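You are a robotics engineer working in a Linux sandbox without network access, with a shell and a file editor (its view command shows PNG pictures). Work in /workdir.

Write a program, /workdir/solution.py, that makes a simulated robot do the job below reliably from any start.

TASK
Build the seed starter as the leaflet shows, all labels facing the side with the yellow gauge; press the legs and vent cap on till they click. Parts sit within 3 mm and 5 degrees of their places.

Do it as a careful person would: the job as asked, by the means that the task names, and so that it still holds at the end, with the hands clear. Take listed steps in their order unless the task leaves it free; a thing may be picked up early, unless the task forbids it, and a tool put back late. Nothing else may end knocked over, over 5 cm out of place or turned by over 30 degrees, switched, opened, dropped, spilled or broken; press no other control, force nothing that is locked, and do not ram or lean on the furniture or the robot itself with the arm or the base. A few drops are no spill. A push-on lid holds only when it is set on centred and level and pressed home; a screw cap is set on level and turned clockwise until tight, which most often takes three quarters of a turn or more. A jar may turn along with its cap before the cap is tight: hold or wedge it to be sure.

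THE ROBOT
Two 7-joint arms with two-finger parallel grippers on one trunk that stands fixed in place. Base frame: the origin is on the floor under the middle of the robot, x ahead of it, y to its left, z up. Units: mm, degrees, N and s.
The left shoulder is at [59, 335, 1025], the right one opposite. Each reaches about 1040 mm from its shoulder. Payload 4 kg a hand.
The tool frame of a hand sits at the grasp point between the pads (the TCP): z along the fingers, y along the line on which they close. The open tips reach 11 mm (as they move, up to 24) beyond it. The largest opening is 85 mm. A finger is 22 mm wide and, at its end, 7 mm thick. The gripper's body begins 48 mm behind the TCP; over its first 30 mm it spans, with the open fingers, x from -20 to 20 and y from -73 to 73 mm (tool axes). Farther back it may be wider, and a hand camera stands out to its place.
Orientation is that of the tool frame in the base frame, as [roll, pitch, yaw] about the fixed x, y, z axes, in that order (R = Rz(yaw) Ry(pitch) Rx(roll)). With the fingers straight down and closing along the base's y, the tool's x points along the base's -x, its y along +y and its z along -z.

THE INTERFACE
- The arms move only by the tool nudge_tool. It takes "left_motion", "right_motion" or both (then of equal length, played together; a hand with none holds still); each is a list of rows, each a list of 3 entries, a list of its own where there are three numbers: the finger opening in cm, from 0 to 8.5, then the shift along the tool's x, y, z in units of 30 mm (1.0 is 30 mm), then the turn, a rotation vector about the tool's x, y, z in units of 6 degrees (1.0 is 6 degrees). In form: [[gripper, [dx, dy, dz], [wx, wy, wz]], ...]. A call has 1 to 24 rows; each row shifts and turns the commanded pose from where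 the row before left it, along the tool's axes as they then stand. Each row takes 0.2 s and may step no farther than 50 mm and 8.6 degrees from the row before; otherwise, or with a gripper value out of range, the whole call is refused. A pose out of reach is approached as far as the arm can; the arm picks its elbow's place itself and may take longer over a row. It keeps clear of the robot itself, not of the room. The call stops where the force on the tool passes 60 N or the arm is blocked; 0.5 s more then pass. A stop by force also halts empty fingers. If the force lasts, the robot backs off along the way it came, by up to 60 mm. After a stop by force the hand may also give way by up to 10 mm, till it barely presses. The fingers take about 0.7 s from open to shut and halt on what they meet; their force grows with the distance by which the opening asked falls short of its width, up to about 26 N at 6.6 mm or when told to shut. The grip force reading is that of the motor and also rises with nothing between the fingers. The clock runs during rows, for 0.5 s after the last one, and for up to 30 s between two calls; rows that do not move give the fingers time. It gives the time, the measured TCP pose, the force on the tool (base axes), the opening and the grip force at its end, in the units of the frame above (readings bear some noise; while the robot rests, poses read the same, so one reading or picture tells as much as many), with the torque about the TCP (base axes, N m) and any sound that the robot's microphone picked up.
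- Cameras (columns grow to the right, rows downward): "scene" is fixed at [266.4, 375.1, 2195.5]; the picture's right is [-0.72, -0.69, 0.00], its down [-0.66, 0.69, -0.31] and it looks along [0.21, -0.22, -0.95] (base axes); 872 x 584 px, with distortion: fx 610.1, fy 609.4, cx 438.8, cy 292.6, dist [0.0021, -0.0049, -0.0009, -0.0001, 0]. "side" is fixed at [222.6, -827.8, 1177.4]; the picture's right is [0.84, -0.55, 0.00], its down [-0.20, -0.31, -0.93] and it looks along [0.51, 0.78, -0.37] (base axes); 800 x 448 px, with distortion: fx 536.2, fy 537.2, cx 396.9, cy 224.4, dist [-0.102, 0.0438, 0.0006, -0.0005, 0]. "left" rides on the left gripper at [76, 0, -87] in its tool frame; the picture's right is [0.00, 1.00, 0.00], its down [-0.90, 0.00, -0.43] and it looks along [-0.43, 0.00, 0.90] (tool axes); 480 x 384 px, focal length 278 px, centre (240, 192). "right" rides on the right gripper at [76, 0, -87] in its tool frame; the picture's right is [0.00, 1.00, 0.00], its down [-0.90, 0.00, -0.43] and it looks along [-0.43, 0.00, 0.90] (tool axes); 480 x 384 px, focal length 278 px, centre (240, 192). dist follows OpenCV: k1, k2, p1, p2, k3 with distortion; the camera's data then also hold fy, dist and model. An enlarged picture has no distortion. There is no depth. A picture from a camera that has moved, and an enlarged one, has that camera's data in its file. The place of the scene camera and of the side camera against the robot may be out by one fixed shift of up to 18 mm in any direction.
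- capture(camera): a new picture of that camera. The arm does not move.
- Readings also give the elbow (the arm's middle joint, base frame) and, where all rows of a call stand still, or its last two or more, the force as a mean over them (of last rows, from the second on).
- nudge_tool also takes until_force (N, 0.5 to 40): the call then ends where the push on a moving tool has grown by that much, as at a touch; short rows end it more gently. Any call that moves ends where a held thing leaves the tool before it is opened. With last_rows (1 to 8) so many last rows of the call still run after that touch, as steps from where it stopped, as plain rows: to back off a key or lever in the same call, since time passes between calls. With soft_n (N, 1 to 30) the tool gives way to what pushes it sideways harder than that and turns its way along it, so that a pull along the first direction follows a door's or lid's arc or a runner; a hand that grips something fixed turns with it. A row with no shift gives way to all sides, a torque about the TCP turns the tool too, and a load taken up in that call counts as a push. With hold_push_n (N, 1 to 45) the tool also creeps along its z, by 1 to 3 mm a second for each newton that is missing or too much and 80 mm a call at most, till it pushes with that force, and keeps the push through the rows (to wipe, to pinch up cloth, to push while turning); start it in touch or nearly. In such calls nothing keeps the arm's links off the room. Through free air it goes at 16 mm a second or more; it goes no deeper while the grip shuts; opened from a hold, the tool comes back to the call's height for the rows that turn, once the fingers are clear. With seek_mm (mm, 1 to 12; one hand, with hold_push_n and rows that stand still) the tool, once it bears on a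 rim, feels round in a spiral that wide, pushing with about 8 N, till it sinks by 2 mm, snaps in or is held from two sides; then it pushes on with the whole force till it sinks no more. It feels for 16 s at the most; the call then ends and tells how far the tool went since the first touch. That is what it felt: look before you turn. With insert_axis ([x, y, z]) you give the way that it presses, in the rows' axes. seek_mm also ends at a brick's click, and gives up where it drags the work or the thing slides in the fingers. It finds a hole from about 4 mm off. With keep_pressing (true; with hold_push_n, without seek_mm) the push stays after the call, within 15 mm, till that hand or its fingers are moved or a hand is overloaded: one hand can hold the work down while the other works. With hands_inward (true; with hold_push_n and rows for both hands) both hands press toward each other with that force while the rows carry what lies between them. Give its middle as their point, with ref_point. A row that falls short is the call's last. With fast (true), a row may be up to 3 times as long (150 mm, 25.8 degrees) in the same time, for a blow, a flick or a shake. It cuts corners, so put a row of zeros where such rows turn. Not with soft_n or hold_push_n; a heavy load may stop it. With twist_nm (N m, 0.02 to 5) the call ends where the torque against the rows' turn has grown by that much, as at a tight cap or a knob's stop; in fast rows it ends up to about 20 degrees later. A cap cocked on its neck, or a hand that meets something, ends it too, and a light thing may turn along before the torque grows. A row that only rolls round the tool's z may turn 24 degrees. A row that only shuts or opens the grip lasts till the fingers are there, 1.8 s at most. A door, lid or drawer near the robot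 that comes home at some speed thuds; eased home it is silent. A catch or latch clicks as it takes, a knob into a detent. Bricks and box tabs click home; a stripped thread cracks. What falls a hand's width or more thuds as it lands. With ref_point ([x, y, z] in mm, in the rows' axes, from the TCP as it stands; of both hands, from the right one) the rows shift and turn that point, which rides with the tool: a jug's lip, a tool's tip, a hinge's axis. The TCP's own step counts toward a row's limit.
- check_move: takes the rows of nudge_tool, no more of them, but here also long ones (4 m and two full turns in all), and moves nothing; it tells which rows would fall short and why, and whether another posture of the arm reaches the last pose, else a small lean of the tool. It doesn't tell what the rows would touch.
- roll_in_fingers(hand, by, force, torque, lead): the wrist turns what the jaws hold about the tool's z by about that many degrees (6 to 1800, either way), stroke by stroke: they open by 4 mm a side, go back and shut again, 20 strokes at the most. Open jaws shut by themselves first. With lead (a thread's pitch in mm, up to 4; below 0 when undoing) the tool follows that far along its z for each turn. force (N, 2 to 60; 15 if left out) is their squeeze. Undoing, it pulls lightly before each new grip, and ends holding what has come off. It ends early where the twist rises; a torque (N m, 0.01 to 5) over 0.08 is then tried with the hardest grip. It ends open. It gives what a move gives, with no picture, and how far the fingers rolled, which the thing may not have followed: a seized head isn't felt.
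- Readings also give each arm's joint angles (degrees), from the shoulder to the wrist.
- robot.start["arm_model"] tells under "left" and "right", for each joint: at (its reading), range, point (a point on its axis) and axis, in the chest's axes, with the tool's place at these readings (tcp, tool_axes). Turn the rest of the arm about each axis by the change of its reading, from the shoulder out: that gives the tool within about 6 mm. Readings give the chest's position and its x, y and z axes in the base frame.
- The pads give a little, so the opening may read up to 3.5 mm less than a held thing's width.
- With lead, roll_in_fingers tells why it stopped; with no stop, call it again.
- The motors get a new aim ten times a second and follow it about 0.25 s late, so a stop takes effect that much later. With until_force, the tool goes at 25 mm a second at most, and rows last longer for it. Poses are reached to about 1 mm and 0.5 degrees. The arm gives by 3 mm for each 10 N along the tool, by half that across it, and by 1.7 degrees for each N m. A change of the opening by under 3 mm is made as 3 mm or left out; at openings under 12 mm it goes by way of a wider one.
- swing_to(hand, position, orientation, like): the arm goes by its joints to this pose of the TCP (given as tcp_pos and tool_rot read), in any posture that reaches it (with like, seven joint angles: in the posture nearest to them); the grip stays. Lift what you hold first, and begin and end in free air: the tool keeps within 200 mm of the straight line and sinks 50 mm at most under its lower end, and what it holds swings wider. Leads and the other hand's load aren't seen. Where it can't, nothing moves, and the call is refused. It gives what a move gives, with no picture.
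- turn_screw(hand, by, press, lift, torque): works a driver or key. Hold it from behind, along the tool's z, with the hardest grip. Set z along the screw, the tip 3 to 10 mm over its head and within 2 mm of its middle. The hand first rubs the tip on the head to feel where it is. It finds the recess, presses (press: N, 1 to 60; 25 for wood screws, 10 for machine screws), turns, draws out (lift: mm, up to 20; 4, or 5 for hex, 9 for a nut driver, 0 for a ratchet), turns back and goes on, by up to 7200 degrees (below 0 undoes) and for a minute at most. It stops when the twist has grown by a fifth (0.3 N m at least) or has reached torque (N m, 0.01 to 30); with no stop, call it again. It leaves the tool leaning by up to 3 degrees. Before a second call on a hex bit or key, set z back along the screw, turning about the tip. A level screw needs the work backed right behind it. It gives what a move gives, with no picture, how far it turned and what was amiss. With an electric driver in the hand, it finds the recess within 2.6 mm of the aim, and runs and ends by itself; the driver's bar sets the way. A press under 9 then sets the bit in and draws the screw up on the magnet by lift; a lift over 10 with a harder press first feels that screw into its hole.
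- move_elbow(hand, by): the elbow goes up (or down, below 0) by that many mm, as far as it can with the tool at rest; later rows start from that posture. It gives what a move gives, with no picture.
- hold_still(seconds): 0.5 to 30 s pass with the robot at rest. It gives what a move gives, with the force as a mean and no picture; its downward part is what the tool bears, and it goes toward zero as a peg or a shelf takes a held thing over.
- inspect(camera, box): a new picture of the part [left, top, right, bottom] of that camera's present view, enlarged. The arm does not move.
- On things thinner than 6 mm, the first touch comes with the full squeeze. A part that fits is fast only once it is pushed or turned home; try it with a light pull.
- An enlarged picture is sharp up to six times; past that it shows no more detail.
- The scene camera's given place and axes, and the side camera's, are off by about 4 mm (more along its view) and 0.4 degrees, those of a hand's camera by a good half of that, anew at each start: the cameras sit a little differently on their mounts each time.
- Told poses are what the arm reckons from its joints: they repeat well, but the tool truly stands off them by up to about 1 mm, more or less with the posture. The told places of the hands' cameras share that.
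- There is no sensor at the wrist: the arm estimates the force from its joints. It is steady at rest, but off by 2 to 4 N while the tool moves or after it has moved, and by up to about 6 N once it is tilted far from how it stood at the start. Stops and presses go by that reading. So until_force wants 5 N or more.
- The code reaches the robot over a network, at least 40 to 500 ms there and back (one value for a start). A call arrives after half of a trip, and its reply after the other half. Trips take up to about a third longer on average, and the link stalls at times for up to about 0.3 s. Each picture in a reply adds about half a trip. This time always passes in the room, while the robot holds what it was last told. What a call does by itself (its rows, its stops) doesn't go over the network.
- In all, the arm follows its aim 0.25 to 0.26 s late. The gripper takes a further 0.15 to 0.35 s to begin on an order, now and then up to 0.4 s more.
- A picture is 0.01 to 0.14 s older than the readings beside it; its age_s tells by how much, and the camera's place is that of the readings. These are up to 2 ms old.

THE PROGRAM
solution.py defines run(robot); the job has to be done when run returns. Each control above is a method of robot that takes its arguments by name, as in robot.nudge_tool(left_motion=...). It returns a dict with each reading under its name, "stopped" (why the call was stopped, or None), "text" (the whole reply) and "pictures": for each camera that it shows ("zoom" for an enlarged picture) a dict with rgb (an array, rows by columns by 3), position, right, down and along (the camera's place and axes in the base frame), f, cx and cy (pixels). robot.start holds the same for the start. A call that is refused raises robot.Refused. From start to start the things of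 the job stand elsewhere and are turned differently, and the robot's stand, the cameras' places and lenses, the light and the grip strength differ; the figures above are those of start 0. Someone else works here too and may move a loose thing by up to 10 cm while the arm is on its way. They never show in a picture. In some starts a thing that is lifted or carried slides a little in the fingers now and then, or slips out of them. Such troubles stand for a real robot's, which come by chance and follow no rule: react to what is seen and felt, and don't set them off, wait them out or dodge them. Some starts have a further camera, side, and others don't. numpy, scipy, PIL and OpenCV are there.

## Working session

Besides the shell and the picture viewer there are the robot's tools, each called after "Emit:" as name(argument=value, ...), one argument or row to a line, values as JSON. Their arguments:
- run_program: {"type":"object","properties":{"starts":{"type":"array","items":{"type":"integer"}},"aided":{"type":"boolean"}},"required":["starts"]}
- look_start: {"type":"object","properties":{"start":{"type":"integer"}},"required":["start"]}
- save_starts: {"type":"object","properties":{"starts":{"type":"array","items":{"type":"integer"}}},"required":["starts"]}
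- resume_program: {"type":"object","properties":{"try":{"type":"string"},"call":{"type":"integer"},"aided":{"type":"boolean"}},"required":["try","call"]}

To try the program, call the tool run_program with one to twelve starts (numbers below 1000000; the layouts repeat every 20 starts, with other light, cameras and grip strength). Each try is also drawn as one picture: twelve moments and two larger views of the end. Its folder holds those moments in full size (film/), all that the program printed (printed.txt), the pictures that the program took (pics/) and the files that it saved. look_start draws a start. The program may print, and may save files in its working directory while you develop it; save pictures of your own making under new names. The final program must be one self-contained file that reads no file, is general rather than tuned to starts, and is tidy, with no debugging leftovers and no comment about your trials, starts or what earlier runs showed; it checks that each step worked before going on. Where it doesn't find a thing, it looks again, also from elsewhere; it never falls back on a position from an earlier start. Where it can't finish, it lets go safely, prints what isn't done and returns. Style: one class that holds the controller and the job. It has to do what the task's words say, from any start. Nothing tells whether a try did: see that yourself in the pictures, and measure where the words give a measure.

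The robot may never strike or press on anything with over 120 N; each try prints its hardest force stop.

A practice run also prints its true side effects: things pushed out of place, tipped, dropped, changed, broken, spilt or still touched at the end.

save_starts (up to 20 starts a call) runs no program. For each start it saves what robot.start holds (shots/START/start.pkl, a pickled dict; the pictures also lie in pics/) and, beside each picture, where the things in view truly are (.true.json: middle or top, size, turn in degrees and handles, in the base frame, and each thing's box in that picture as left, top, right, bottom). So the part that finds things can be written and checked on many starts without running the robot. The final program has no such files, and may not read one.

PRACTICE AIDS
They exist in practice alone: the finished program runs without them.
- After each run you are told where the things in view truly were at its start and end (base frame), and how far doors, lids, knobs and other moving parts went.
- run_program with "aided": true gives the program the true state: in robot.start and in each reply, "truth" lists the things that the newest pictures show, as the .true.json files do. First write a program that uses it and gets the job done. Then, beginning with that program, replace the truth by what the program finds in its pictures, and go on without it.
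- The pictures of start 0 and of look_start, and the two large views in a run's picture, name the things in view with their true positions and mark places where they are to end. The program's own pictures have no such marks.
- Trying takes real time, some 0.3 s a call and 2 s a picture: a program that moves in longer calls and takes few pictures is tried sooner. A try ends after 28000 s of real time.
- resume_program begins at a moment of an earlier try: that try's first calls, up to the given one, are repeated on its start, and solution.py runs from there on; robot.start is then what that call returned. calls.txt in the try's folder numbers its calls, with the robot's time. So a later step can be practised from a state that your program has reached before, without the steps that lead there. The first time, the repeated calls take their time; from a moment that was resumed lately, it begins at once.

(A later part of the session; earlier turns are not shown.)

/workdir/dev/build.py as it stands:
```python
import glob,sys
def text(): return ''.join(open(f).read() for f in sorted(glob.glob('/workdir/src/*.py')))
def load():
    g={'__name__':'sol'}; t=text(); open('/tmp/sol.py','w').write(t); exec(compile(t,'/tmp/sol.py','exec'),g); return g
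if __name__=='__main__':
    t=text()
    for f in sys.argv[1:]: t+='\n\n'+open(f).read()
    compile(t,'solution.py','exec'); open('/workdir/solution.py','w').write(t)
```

```bash
cd /workdir && cat src/47_strays.py && sed -n 1,270p src/45_survey.py
```

```text
    # ---------------------------------------------------------- finding parts in any position

    def expected(self, picture):
        """For each pixel, the depth and the material of what is known to be there."""
        height, width = picture.rgb.shape[:2]
        pixels = np.stack(np.meshgrid(np.arange(0.5, width, 2), np.arange(0.5, height, 2)), -1)
        rays = np.dstack([(pixels - picture.centre) / picture.focal,
                          np.ones(pixels.shape[:2])]) @ picture.pose[:3, :3].T
        eye = picture.pose[:3, 3]
        depth = (self.table - eye[2]) / np.minimum(rays[..., 2], -0.01)
        material = np.zeros(depth.shape, int)
        names = list(MATERIALS)
        solids = [(pose, boxes + np.repeat((-2, 2), 3), "slate") for pose, boxes in picture.screens]
        for thing in self.standing():
            solids.append((thing.pose, SHAPES[thing.kind].boxes, MADE_OF[thing.kind]))
            if thing.kind == "pot":
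                solids.append((thing.pose, np.array([box(25, 25, 60, 61.2)]), "soil"))
        solids.append((self.tray.pose, np.array([box(5, 24, 0, 31, (-101, 0))]), "yellow"))
        for pose, boxes, name in solids:
            corners = self.project(picture, carried(pose, skin(boxes, 500)))[0] / 2
            (left, top), (right, bottom) = np.clip([corners.min(0), corners.max(0) + 2], 0,
                                                   width).astype(int)
            window = np.s_[top:bottom, left:right]
            hit = crossing(boxes, carried(inverse(pose), eye), rays[window] @ pose[:3, :3])
            material[window][hit < depth[window]] = names.index(name)
            depth[window] = np.minimum(depth[window], hit)
        return (each.repeat(2, 0).repeat(2, 1)[:height, :width] for each in (depth, material))

    def tints(self, picture):
        """A picture's colours in the terms of MATERIALS."""
        red, green, blue = np.moveaxis(np.log(picture.rgb + 8) - self.white[picture.camera], -1, 0)
        return np.dstack([red - green, blue - (red + green) / 2, (red + green + blue) / 3])

    def evidence(self, picture, kind):
        """Maps that are 1 where a part's colours show unexplained and -1 where they don't show."""
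        tints = self.tints(picture)
        shown = np.argmin([(((tints - mean) / spread) ** 2).sum(-1)
                           for mean, spread in MATERIALS.values()], 0)
        depth, known = self.expected(picture)
        scale = picture.focal[0] / np.median(depth)
        disc = cv2.getStructuringElement(cv2.MORPH_ELLIPSE, (2 * int(2.5 * scale) + 1,) * 2)
        maps = []
        for name in (MADE_OF[kind], "soil")[:1 + (kind == "pot")]:
            number = list(MATERIALS).index(name)
            mask = cv2.morphologyEx((shown == number).astype(np.uint8), cv2.MORPH_CLOSE, disc)
            explained = cv2.dilate((known == number).astype(np.uint8), disc)
            maps.append(np.where(mask, 1.0 - explained, -1.0).astype(np.float32))
        return Record(picture=picture, maps=np.array(maps), depth=depth, scale=scale)

    def clues(self, pictures, kind):
        """Places on the bench where a part's colour shows unexplained, likeliest first."""
        found, area = [], self.bench() + (60, 0, -150, 0)
        last = self.trail.get(kind, self.tray)
        if kind == "dome":
            return [np.r_[middle_of(last)[:2], self.table + 80]]
        size = np.sort(np.ptp(SHAPES[kind].points, axis=0))[1] / 3
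        for picture in pictures:
            view = self.evidence(picture, kind)
            mask = np.maximum(view.maps, 0).max(0)
            peaks = (cv2.GaussianBlur(mask, (0, 0), size * view.scale)
                     - cv2.blur(mask, (int(14 * size * view.scale),) * 2))
            for _ in range(12):
                row, column = np.unravel_index(peaks.argmax(), peaks.shape)
                point = carried(picture.pose, view.depth[row, column] * np.r_[
                    ((column, row) - picture.centre) / picture.focal, 1])
                away = np.hypot(*(point - last.pose[:3, 3])[:2])
                if (peaks[row, column] > 0.12 and point[2] < self.table + 170
                        and (point[:2] > area[:2]).all() and (point[:2] < area[2:]).all()):
                    found.append((away / 400 - peaks[row, column], len(found), point))
                cv2.circle(peaks, (int(column), int(row)), int(5 * size * view.scale), 0, -1)
        return [point for _, _, point in sorted(found)]

    def backing(self, view, maps, points, layers=0):
        """The evidence at points; none where something known hides them."""
        pixels, depth = self.project(view.picture, points)
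        size = np.array(view.depth.shape[::-1])
        column, row = np.moveaxis(np.clip(pixels + 0.5, 0, size - 1).astype(int), -1, 0)
        seen = ((pixels > 0) & (pixels < size - 1)).all(-1) & (depth < view.depth[row, column] + 9)
        return maps[layers, row, column] * seen

    def cover(self, views, blurred, kind, middles, turns):
        """For each trial pose, how much of the part's area lies on its colours."""
        hull = patches(kind)
        across = turns.as_matrix().transpose(0, 2, 1).astype(np.float32)
        points, normals = hull.points @ across + middles[:, None], hull.normals @ across
        total = -np.maximum(self.table - 2 - points[..., 2].min(1), 0) / 40
        for view, maps in zip(views, blurred):
            facing = normals @ unit(view.picture.pose[:3, 3] - middles)[..., None]
            total = total + 4 / len(views) * np.mean(
                np.maximum(facing[..., 0], 0) * self.backing(view, maps, points, hull.soil), 1)
        return total

    def match_colours(self, pictures, kind, point):
        """Poses near a point at which a part covers its colours in all pictures, best first."""
        views = [self.evidence(picture, kind) for picture in pictures]
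        chance = self.chance
        size = np.linalg.norm(patches(kind).points, axis=1).max()

        def blurred(width):
            return [np.array([cv2.GaussianBlur(each, (0, 0), width * view.scale)
                              for each in view.maps]) for view in views]
        middles = (chance.uniform((-1, -1, 0), (1, 1, 1), (60000, 3)) * (30 + size, 30 + size, 170)
                   + (*point[:2], self.table))
        rough = blurred(size / 8)
        merit = sum(self.backing(view, maps.max(0)[None] + 0.5, middles)
                    for view, maps in zip(views, rough))
        middles = middles[np.argsort(-merit)[:500]].repeat(6, 0)
        turns = Rotation.random(len(middles), random_state=chance)
        best = np.argsort(-self.cover(views, rough, kind, middles, turns))[:48]
        middles, turns = middles[best], turns[best]
        for share in np.repeat((1, 0.6, 0.35, 0.2, 0.1, 0.05), 3):
            steps = chance.normal(size=(len(middles), 24, 6)) * share
            steps[:, 0] = 0
            steps = steps.reshape(-1, 6)
            index = np.arange(len(middles)).repeat(24)
            middles = middles[index] + steps[:, :3] * size / 6
            turns = Rotation.from_rotvec(steps[:, 3:] * 0.35) * turns[index]
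            merit = self.cover(views, blurred(size * share / 12), kind, middles, turns)
            best = merit.reshape(-1, 24).argmax(1) + np.arange(0, len(merit), 24)
            best = best[np.argsort(-merit[best])[:max(len(best) - 2, 1)]]
            middles, turns = middles[best], turns[best]
        return merit[best[0]], [
            pose_at(middle, turn) @ pose_at((0, 0, -SHAPES[kind].height / 2))
            for middle, turn in zip(middles, turns.as_rotvec(degrees=True))]

    def chimney_near(self, pictures, point):
        """The place near a point at which all pictures show a white patch like the chimney."""
        across = np.arange(-200, 201, 5)
        places = np.stack(np.meshgrid(point[0] + across, point[1] + across,
                                      self.table + np.arange(85, 200, 5)), -1)
        places = places.reshape(len(across), -1, 3)
        merit = -np.linalg.norm((places - point)[..., :2], axis=-1) / 70
        for picture in pictures:
            tints = self.tints(picture)
            mask = np.float32((abs(tints - MATERIALS["white"][0])[..., :2] < 0.04).all(-1)
                              & (tints[..., 2] > 0.08))
            pixels, depth = self.project(picture, places)
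            scale = picture.focal[0] / np.median(depth)
            peaks = (cv2.GaussianBlur(mask, (0, 0), 10 * scale)
                     - cv2.blur(mask, (int(90 * scale),) * 2))
            merit += np.log(np.maximum(self.sample(Record(rgb=peaks), pixels), 0) + 0.03)
        return places.reshape(-1, 3)[merit.argmax()]

    def likely_poses(self, pictures, kind, point):
        """Guesses at the pose of a part near a point, and how far they may be out."""
        if kind == "dome":
            # It has no colour to go by, but hangs under its chimney.
            chimney = self.chimney_near(pictures, point)
            return [pose_at(chimney, (x, y, 0)) @ upright((0, 0, -CAP_LEVEL), yaw) for x, y, yaw in
                    product((0, -15, 15), (0, -15, 15), range(0, 180, 20))], (7, 7, 8, 5, 5, 6)
        merit, poses = self.match_colours(pictures, kind, point)
        guesses = []
        for pose in poses if merit > 0.2 else ():
            if len(guesses) < 6 and all(pose[:3, 2] @ other[:3, 2] < 0.98 for other in guesses):
                guesses += [pose, overturned(pose, SHAPES[kind].height)]
        if kind in LABEL_ORDER:
            # Colours hardly tell how a label is rolled; most often it lies on a face.
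            guesses += [pose @ upright((0, 0, 0), azimuth(pose[2, :3])) for pose in guesses]
        if kind == "deck":
            # It is too broad to flip over, and colours may be out by one of its windows.
            guesses = [pose @ pose_at((0, y, 0)) for pose in guesses if pose[2, 2] > 0
                       for y in (0, -60, 60)]
        return guesses, (1.5, 1.5, 1.5, 3, 3, 3)

    def identify(self, pictures, kind, point):
        """The part that the pictures show near a point, however it lies, or None."""
        guesses, spread = self.likely_poses(pictures, kind, point)
        screens = [(raised(pose, -SINKAGE), boxes)
                   for pose, boxes in self.screens(part(kind, upright(point)))]
        thing = None
        for guess in guesses:
            pose, score = self.fit(pictures, kind, guess, spread, None, screens)
            score -= max(self.table - 2 - carried(pose, SHAPES[kind].points)[:, 2].min(), 0) / 10
            if score > (thing.score if thing else 0.5):
                thing = part(kind, pose, exact=True, stray=True, score=score)
        if thing and kind == "pot":
            thing.pose = self.along_slot(pictures, thing.pose)
        if thing and kind == "cap":
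            thing.pose = self.holes_on_top(pictures, thing.pose)
        return thing

    def shows_colour(self, pictures, thing):
        """Whether a part's colours back its outlines, which clutter alone can feign."""
        views = [self.evidence(picture, thing.kind) for picture in pictures]
        cover = self.cover(views, [view.maps for view in views], thing.kind, middle_of(thing)[None],
                           Rotation.from_matrix(thing.pose[None, :3, :3]))
        return thing.score + cover[0] > 0.88

    def look_round(self, point, radius, count):
        """Hand pictures of a place, each from a side that differs from those before."""
        around = ring(radius, 0) + point
        screens = self.screens(part(None, upright(point)))
        options = []
        for hand, tool, cost in self.views(HANDS, point, 230 + 0.6 * radius):
            view = self.view_from(hand, tool, 85)
            seen = self.in_sight(view, ring(20, 10)[::4] + point, screens).mean()
            options.append(Record(hand=hand, tool=tool, side=unit(view.pose[:3, 3] - point),
                                  cost=cost + 5 * (1 - seen)))
        pictures, sides = [], []

        def demerit(option):
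            apart = angle_between(np.array(sides or [UP]), option.side).min()
            return (option.cost + 2 * self.parked[option.hand]
                    + (max(40 - apart, 0) / 4 if sides else apart / 8))
        while options and len(pictures) < count:
            best = min(options, key=demerit)
            options = [option for option in options if option.side @ best.side < 0.99]
            sides.append(best.side)
            pictures.append(self.look_from(best.hand, best.tool, np.r_[around, around + 40 * UP]))
        return pictures

    def examine(self, kind, point):
        """Looks at a place from three sides and adds the part that shows there, if any."""
        size = np.linalg.norm(patches(kind).points, axis=1).max()
        pictures = self.look_round(point, 40 + size, 3)
        thing = len(pictures) > 1 and self.identify(pictures, kind, point)
        if (thing and (kind == "dome" or self.shows_colour(pictures, thing))
                and (kind in ("deck", "dome") or self.has_room(thing))):
            self.things.append(thing)

    def glances(self, kind):
        """Pictures in which a missing part may show: of its last place, then of the whole bench."""
        last = self.trail.get(kind)
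        if last and not last.stray:
            yield self.look_round(np.r_[middle_of(last)[:2], self.table + 20], 200, 1)
        pictures = self.survey()
        if kind in LABEL_ORDER:
            self.read_rack()
        yield pictures
        for y, x in product((-440, -220, 0, 220, 440), (-90, 90)):
            point = self.tray.pose[:3, 3] + (x, y, 0)
            pictures = self.look_round(point, 200, 1)
            if pictures and kind in SIGHTS:
                self.take_stock(pictures, np.tile(point[:2], 2) + (-250, -250, 250, 250), [kind])
            yield pictures

    def search(self, kind):
        """Looks for the missing parts of a kind till all are known or no place is left."""
        if kind in LABEL_ORDER and self.missing("rack"):
            self.survey()
            self.read_rack()
        visited = []
        for pictures in self.glances(kind) if self.missing(kind) else ():
            for point in self.clues(pictures, kind)[:4] if self.missing(kind) else ():
                if self.missing(kind) and all(np.linalg.norm(point - other) > 40
                                              for other in visited):
                    visited.append(point)
                    self.examine(kind, point)
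            if not self.missing(kind):
                return

    def recognise(self, pictures, kind, spot):
        """A thing of this kind at a spot of the table, with the score of its outlines."""
        x, y, yaw = spot
        if kind == "leg":
            guesses = [lying((x, y, self.table + 8), yaw + turn, 50) for turn in (90, -90)]
        else:
            guesses = [upright((x, y, self.table + (13 if kind == "deck" else 0)), yaw)]
        pose, score = max((self.fit(pictures, kind, guess, spread_of(kind)) for guess in guesses),
                          key=lambda found: found[1])
        if kind == "pot":
            pose = self.along_slot(pictures, pose)
        return part(kind, pose, score=score)

    def along_slot(self, pictures, pose):
        """A pot's pose, turned so that its dark slot lies along its y axis."""
        line = np.c_[np.zeros(8), [-9, -8, -7, -6, 6, 7, 8, 9], np.full(8, 57.0)]

        def lightness(turned):
            points = carried(turned, line)
            return sum(np.log(self.sample(picture, self.project(picture, points)[0][None])
                              + 8).mean() for picture in pictures
                       if self.in_sight(picture, carried(pose, [(0, 0, 57)]))[0])
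        return min((pose, pose @ upright((0, 0, 0), 90)), key=lightness)

    def holes_on_top(self, pictures, pose):
        """A cap's pose, overturned if its holes show on its foot or are missing from its top."""
        height = SHAPES["cap"].height
        other = overturned(pose, height)

        def speckle(face):
            points, total = carried(face, ring(10, height)), 0
            for picture in pictures:
                facing = unit(picture.pose[:3, 3] - points[0]) @ face[:3, 2]
                light = np.log(self.sample(picture, self.project(picture, points)[0][None]) + 8)
                if facing > 0.3 and self.in_sight(picture, points).all():
                    total += facing * (abs(np.diff(light[0, :, 1])).mean() - 0.2)
            return total
        return max((pose, other), key=speckle)

    def standing(self):
        """All known things that are in no hand."""
        held = [load.thing for load in self.load.values() if load]
        return [thing for thing in self.things if not any(thing is each for each in held)]

    def screens(self, thing):
        """What may hide a thing from a camera; of the dome only the chimney does."""
        return [(other.pose, SHAPES[other.kind].boxes[-1 if other.kind == "dome" else 0:])
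                for other in self.things
                if other is not thing and np.linalg.norm(other.pose - thing.pose) < 300]

    def views(self, hands, point, distance):
        """Hands with poses and their strain, clear of all things, that look at a point."""
        distance += self.summit() - self.table - CHIMNEY_TOP
        tools = np.array([tool_pose(point, heading, lean) @ pose_at(
            -carried(CAMERA_MOUNT, (0, -0.15 * distance, distance)))
            for heading in range(-180, 180, 15) for lean in (0, 12, 25, 38, 50)])
        return [(hand, tool, cost) for hand in hands
                for cost, tool in zip(self.strain(hand, tools), tools)
                if cost < 3 and self.aloft(hand, tool)[2, 3] < tool[2, 3] + 5]

    def look_from(self, hand, tool, points):
        """Takes an empty hand to a pose and gives its picture of some points."""
        self.give_way(hand)
        self.grip[hand] = 85.0
        self.travel(hand, tool)
        return self.close_up(hand, points, 0)

    def sight_tray(self, hand):
        """Pictures of the tray from several sides, each with the pegs and their pixels."""
        arm = azimuth(self.tray.pose[:3, 3] - self.shoulder[hand])
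        pegs = np.array([(x, y, 13.6) for x, y in PEG_PLACES])
        sightings = []
        for turn, lean in ((0, 25), (-55, 25), (-100, 0), (55, 25), (100, 0)):
            guess = self.tray.pose
            options = self.views([hand], guess[:3, 3], 285)
            self.require(options, "reaching over the tray")
            _, tool, _ = min(options, key=lambda option: option[2] + (
                (self.heading(hand, option[1]) - arm - turn) / 15) ** 2
                + ((180 - tilt_of(option[1]) - lean) / 20) ** 2)
            picture = self.look_from(hand, tool, carried(guess, ring(250, 0)))
            spots = self.spot([picture], np.tile(guess[:2, 3], 2) + (-200, -240, 200, 240),
                              ["tray"])["tray"]
            if not spots:
                continue
            pose = self.recognise([picture], "tray", spots[0]).pose
            pose, score = self.fit([picture], "tray", pose, (2, 2, 5, 0.4, 0.4, 1))
            if pose[:3, 0] @ guess[:3, 0] < 0:
                pose = pose @ upright((0, 0, 0), 180)
            if score > 0.6:
                self.tray.pose = upright(pose[:3, 3], turn_of(pose)[2])
                seen = pegs[self.in_sight(picture, carried(pose, pegs))]
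                sightings.append((picture, seen, self.project(picture, carried(pose, seen))[0]))
        self.require(len(sightings) > 2, "finding the tray")
        self.note_white([each[0] for each in sightings])
        return sightings

    def sight_pads(self, pictures):
        """A hand camera's view of its own pads, with points on them and their pixels."""
        views = [Record(**{**vars(picture), "pose": CAMERA_MOUNT, "told": CAMERA_MOUNT,
                           "screens": [(np.eye(4), SHAPES["pads"].boxes)]}) for picture in pictures]
        pose, score = self.fit(views, "pads", np.eye(4), (2.5, 2.5, 2.5, 0.2, 0.2, 0.4), np.eye(4))
        self.require(score > 0.4, "seeing the fingers")
        points = np.array(list(product((-10, 10), (-43, 43), [7])))
        return views[0], points, self.project(views[0], carried(pose, points))[0]

    def calibrate(self):
        """Finds the tray's pose, the table's height and how each hand's camera sits."""
        trays = {hand: self.sight_tray(hand) for hand in HANDS}
        pads = [self.sight_pads([each[0] for each in trays[hand]]) for hand in HANDS]

        def miss(picture, points, pixels):
            picture.pose = picture.told @ self.camera_error[picture.camera]
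            return self.project(picture, points)[0] - pixels

        def misses(values):
            self.table = values[2]
            self.tray.pose = upright(values[:3], values[3])
            errors = values[4:].reshape(2, 2, 3)
            self.camera_error.update(zip(HANDS, (pose_at(*error) for error in errors)))
            found = [errors / [[2.3], [0.25]]] + [miss(*each) / 0.4 for each in pads]
            for picture, pegs, pixels in trays["left"] + trays["right"]:
                # The arm's own error shifts a whole picture, which tells less than its shape.
                off = miss(picture, carried(self.tray.pose, pegs), pixels)
                found.append((off - 0.7 * off.mean(0)) / 0.5)
            return np.concatenate([each.ravel() for each in found])
        first = np.r_[self.tray.pose[:3, 3], turn_of(self.tray.pose)[2], np.zeros(12)]
        misses(least_squares(misses, first, loss="soft_l1").x)

    def gauge_side(self, pictures, tray):
        """The tray's pose, turned so that the yellow gauge lies towards its -x."""
        def yellowness(pose):
            middle = carried(pose, (-100, 0, 0))
            view = self.top_view(pictures, np.tile(middle[:2], 2) + (-25, -25, 25, 25),
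                                 self.table + 25)
            return np.nansum(np.maximum(view[..., 1] - view[..., 2] - 0.6, 0))
        return max((tray, tray @ upright((0, 0, 0), 180)), key=yellowness)

    def bench(self):
        """The part of the table that the job takes up."""
        return np.tile(self.tray.pose[:2, 3], 2) + (-260, -660, 400, 660)

    def scene_pictures(self):
        """The scene camera's view of the bench in enlarged pieces."""
        for hand in HANDS:
            self.park(hand)
        whole = self.capture("scene")
        area = self.bench()
        grid = np.array([(x, y, self.table) for x in np.linspace(*area[::2], 12)
                         for y in np.linspace(*area[1::2], 24)])
        pixels, depth = self.project(whole, grid[self.in_sight(whole, grid)])
        size = np.array(whole.rgb.shape[1::-1])
        tile = size * min(whole.focal[0] / np.median(depth), 1.0)
        low, high = np.maximum(pixels.min(0) - 8, 0), np.minimum(pixels.max(0) + 8, size)
        counts = np.maximum(np.ceil((high - low - tile) / (0.92 * tile)), 0).astype(int) + 1
        corners = [np.minimum(corner, size - tile)
                   for corner in product(*map(np.linspace, low, high - tile, counts))]
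        return [self.enlarge("scene", corner, corner + tile) for corner in corners
                if ((pixels > corner) & (pixels < corner + tile)).all(1).sum() > 2]

    def find_tray(self):
        """Locates the tray and makes all three cameras agree about it."""
        for hand in HANDS:
            self.park(hand)
        whole = self.capture("scene")
        area = (250, -500, 1050, 500)
        spots = self.spot([whole], area, ["tray"])["tray"]
        for point in product((550, 750), (-150, 150), [self.table]):
            spots = spots or self.spot(self.look_round(point, 300, 1), area, ["tray"])["tray"]
        self.require(spots, "finding the tray")
        seen = upright((*spots[0][:2], self.table), wrapped(2 * spots[0][2]) / 2)
        self.tray = part("tray", seen, loose=False)
        self.things = [self.tray]
        self.calibrate()
        for hand in HANDS:
            self.park(hand)
        pixels, _ = self.project(whole, carried(seen, oblong(140, 180, 0)))
        close = [self.enlarge("scene", np.maximum(pixels.min(0), 0), pixels.max(0))]
        for spread in ((7, 7, 12, 0.3, 0.3, 3), (1, 1, 8, 0.2, 0.2, 0.5)):
            seen, _ = self.fit(close, "tray", seen, spread)
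        self.camera_error["scene"] = self.tray.pose @ inverse(seen)
        close[0].pose = self.camera_error["scene"] @ close[0].told
        self.tray.pose = self.gauge_side(close, self.tray.pose)
        self.note_white(close)

    def note_white(self, pictures):
        """Notes how the table round the tray shows in a camera, as a standard for colours."""
        area = np.tile(self.tray.pose[:2, 3], 2) + (-190, -280, 150, 280)
        self.white[pictures[0].camera] = self.table_colour(
            self.top_view(pictures, area, self.table))

    def has_room(self, thing):
        """Whether a thing's core is clear of all other known things."""
        corners = SHAPES[thing.kind].corners.reshape(-1, 3)
        core = 0.5 * (corners + corners.mean(0))
        points = carried(raised(thing.pose, SINKAGE), [*core, core.mean(0)])
        return self.gap(points, self.standing()).min() > 0

    def take_stock(self, pictures, area, kinds):
        """Adds the loose things that the pictures show and that are not known yet."""
        for kind, spots in self.spot(pictures, area, kinds).items():
            missing = self.missing(kind)
            found = [self.recognise(pictures, kind, spot) for spot in spots if missing]
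            for thing in sorted(found, key=lambda thing: -thing.score):
                if missing and thing.score > SIGHTS[kind].sure and self.has_room(thing):
                    self.things.append(thing)
                    missing -= 1

    def missing(self, kind):
        return COUNTS[kind] - sum(thing.kind == kind for thing in self.things)

    def forget(self, thing):
        """Takes a thing off the list, and with the rack the labels in it."""
        self.things = [other for other in self.things
                       if other is not thing and not (thing.kind == "rack" and other.slot)]
        self.trail[thing.kind] = thing

    def survey(self):
        """Finds the loose things with the scene camera and forgets those that are gone."""
        pictures = self.scene_pictures()
        for thing in self.standing():
            if thing.loose and thing.kind in SIGHTS and not thing.stray:
                pose, score = self.fit(pictures, thing.kind, thing.pose, spread_of(thing.kind),
                                       screens=self.screens(thing))
                if score < SIGHTS[thing.kind].sure:
                    self.forget(thing)
                elif np.linalg.norm(pose - thing.pose) > 2.2 * spread_of(thing.kind)[0]:
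                    thing.pose, thing.exact = pose, False
        self.take_stock(pictures, self.bench(), [kind for kind in SIGHTS if kind != "tray"])
        return pictures

    def read_rack(self):
        """Looks at the rack and notes which label stands in which of its slots."""
        if self.missing("rack"):
            return
        rack = self.loose("rack")[0]

        def awkwardness(tool, cost):
            slant = np.degrees(np.arcsin((tool @ CAMERA_MOUNT)[:3, 2] @ rack.pose[:3, 0]))
            return cost + ((abs(slant) - 30) / 8) ** 2 + 4 * (tool[:3, 1] @ rack.pose[:3, 0]) ** 2
        options = self.views(HANDS, carried(rack.pose, (0, 0, 50)), 270)
        if not options:
            return
        hand, tool, _ = min(options, key=lambda option: awkwardness(*option[1:]))
        picture = self.look_from(hand, tool, carried(rack.pose, skin([box(33, 126, 0, 95)], 500)))
        if not self.refit(picture, rack, (5, 7, 0.5, 0.2, 0.2, 2)):
            self.forget(rack)
            return
        self.things = [thing for thing in self.things if not thing.slot]
        self.fill_rack(rack)
        for place in RACK_PLACES:
            foot = rack.pose @ pose_at((0, place, RACK_FLOOR))
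            face = carried(foot, list(product([0], (-7, -6, 6, 7), (50, 60, 70))))
            red, green, blue = np.median(np.log(self.sample(
                picture, self.project(picture, face)[0][None]) + 8)[0], axis=0)
            tints = red - green - 0.5, green - blue - 0.55, blue - red - 0.2
            kind = LABEL_ORDER[np.argmax(tints)]
            _, score = self.fit([picture], kind, foot, (1.5, 2, 0.5, 1, 2, 2),
                                screens=[(rack.pose, SHAPES["rack"].boxes)])
            if score > 0.7 and self.missing(kind) and self.gap(
                    carried(foot, [(0, 0, 60)]), self.standing())[0] > 8:
                self.things.append(part(kind, foot, exact=True, slot=place))

    def fill_rack(self, rack):
        """Labels in the rack go by their slots, since they lean till they are gripped."""
        rack.pose = upright((*middle_of(rack)[:2], self.table),
                            wrapped(2 * azimuth(rack.pose[:3, 0])) / 2)
        for label in self.things:
            if label.slot:
                label.pose = rack.pose @ pose_at((0, label.slot, RACK_FLOOR))
```

```bash
cd /workdir && python dev/build.py && cp solution.py dev/solution_final2.py && python -m pyflakes solution.py 2>/dev/null; wc solution.py; diff <(cat dev/solution_final1.py) solution.py | grep -c '^[<>]'
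```

```text
  2177  12745 110936 solution.py
119
```

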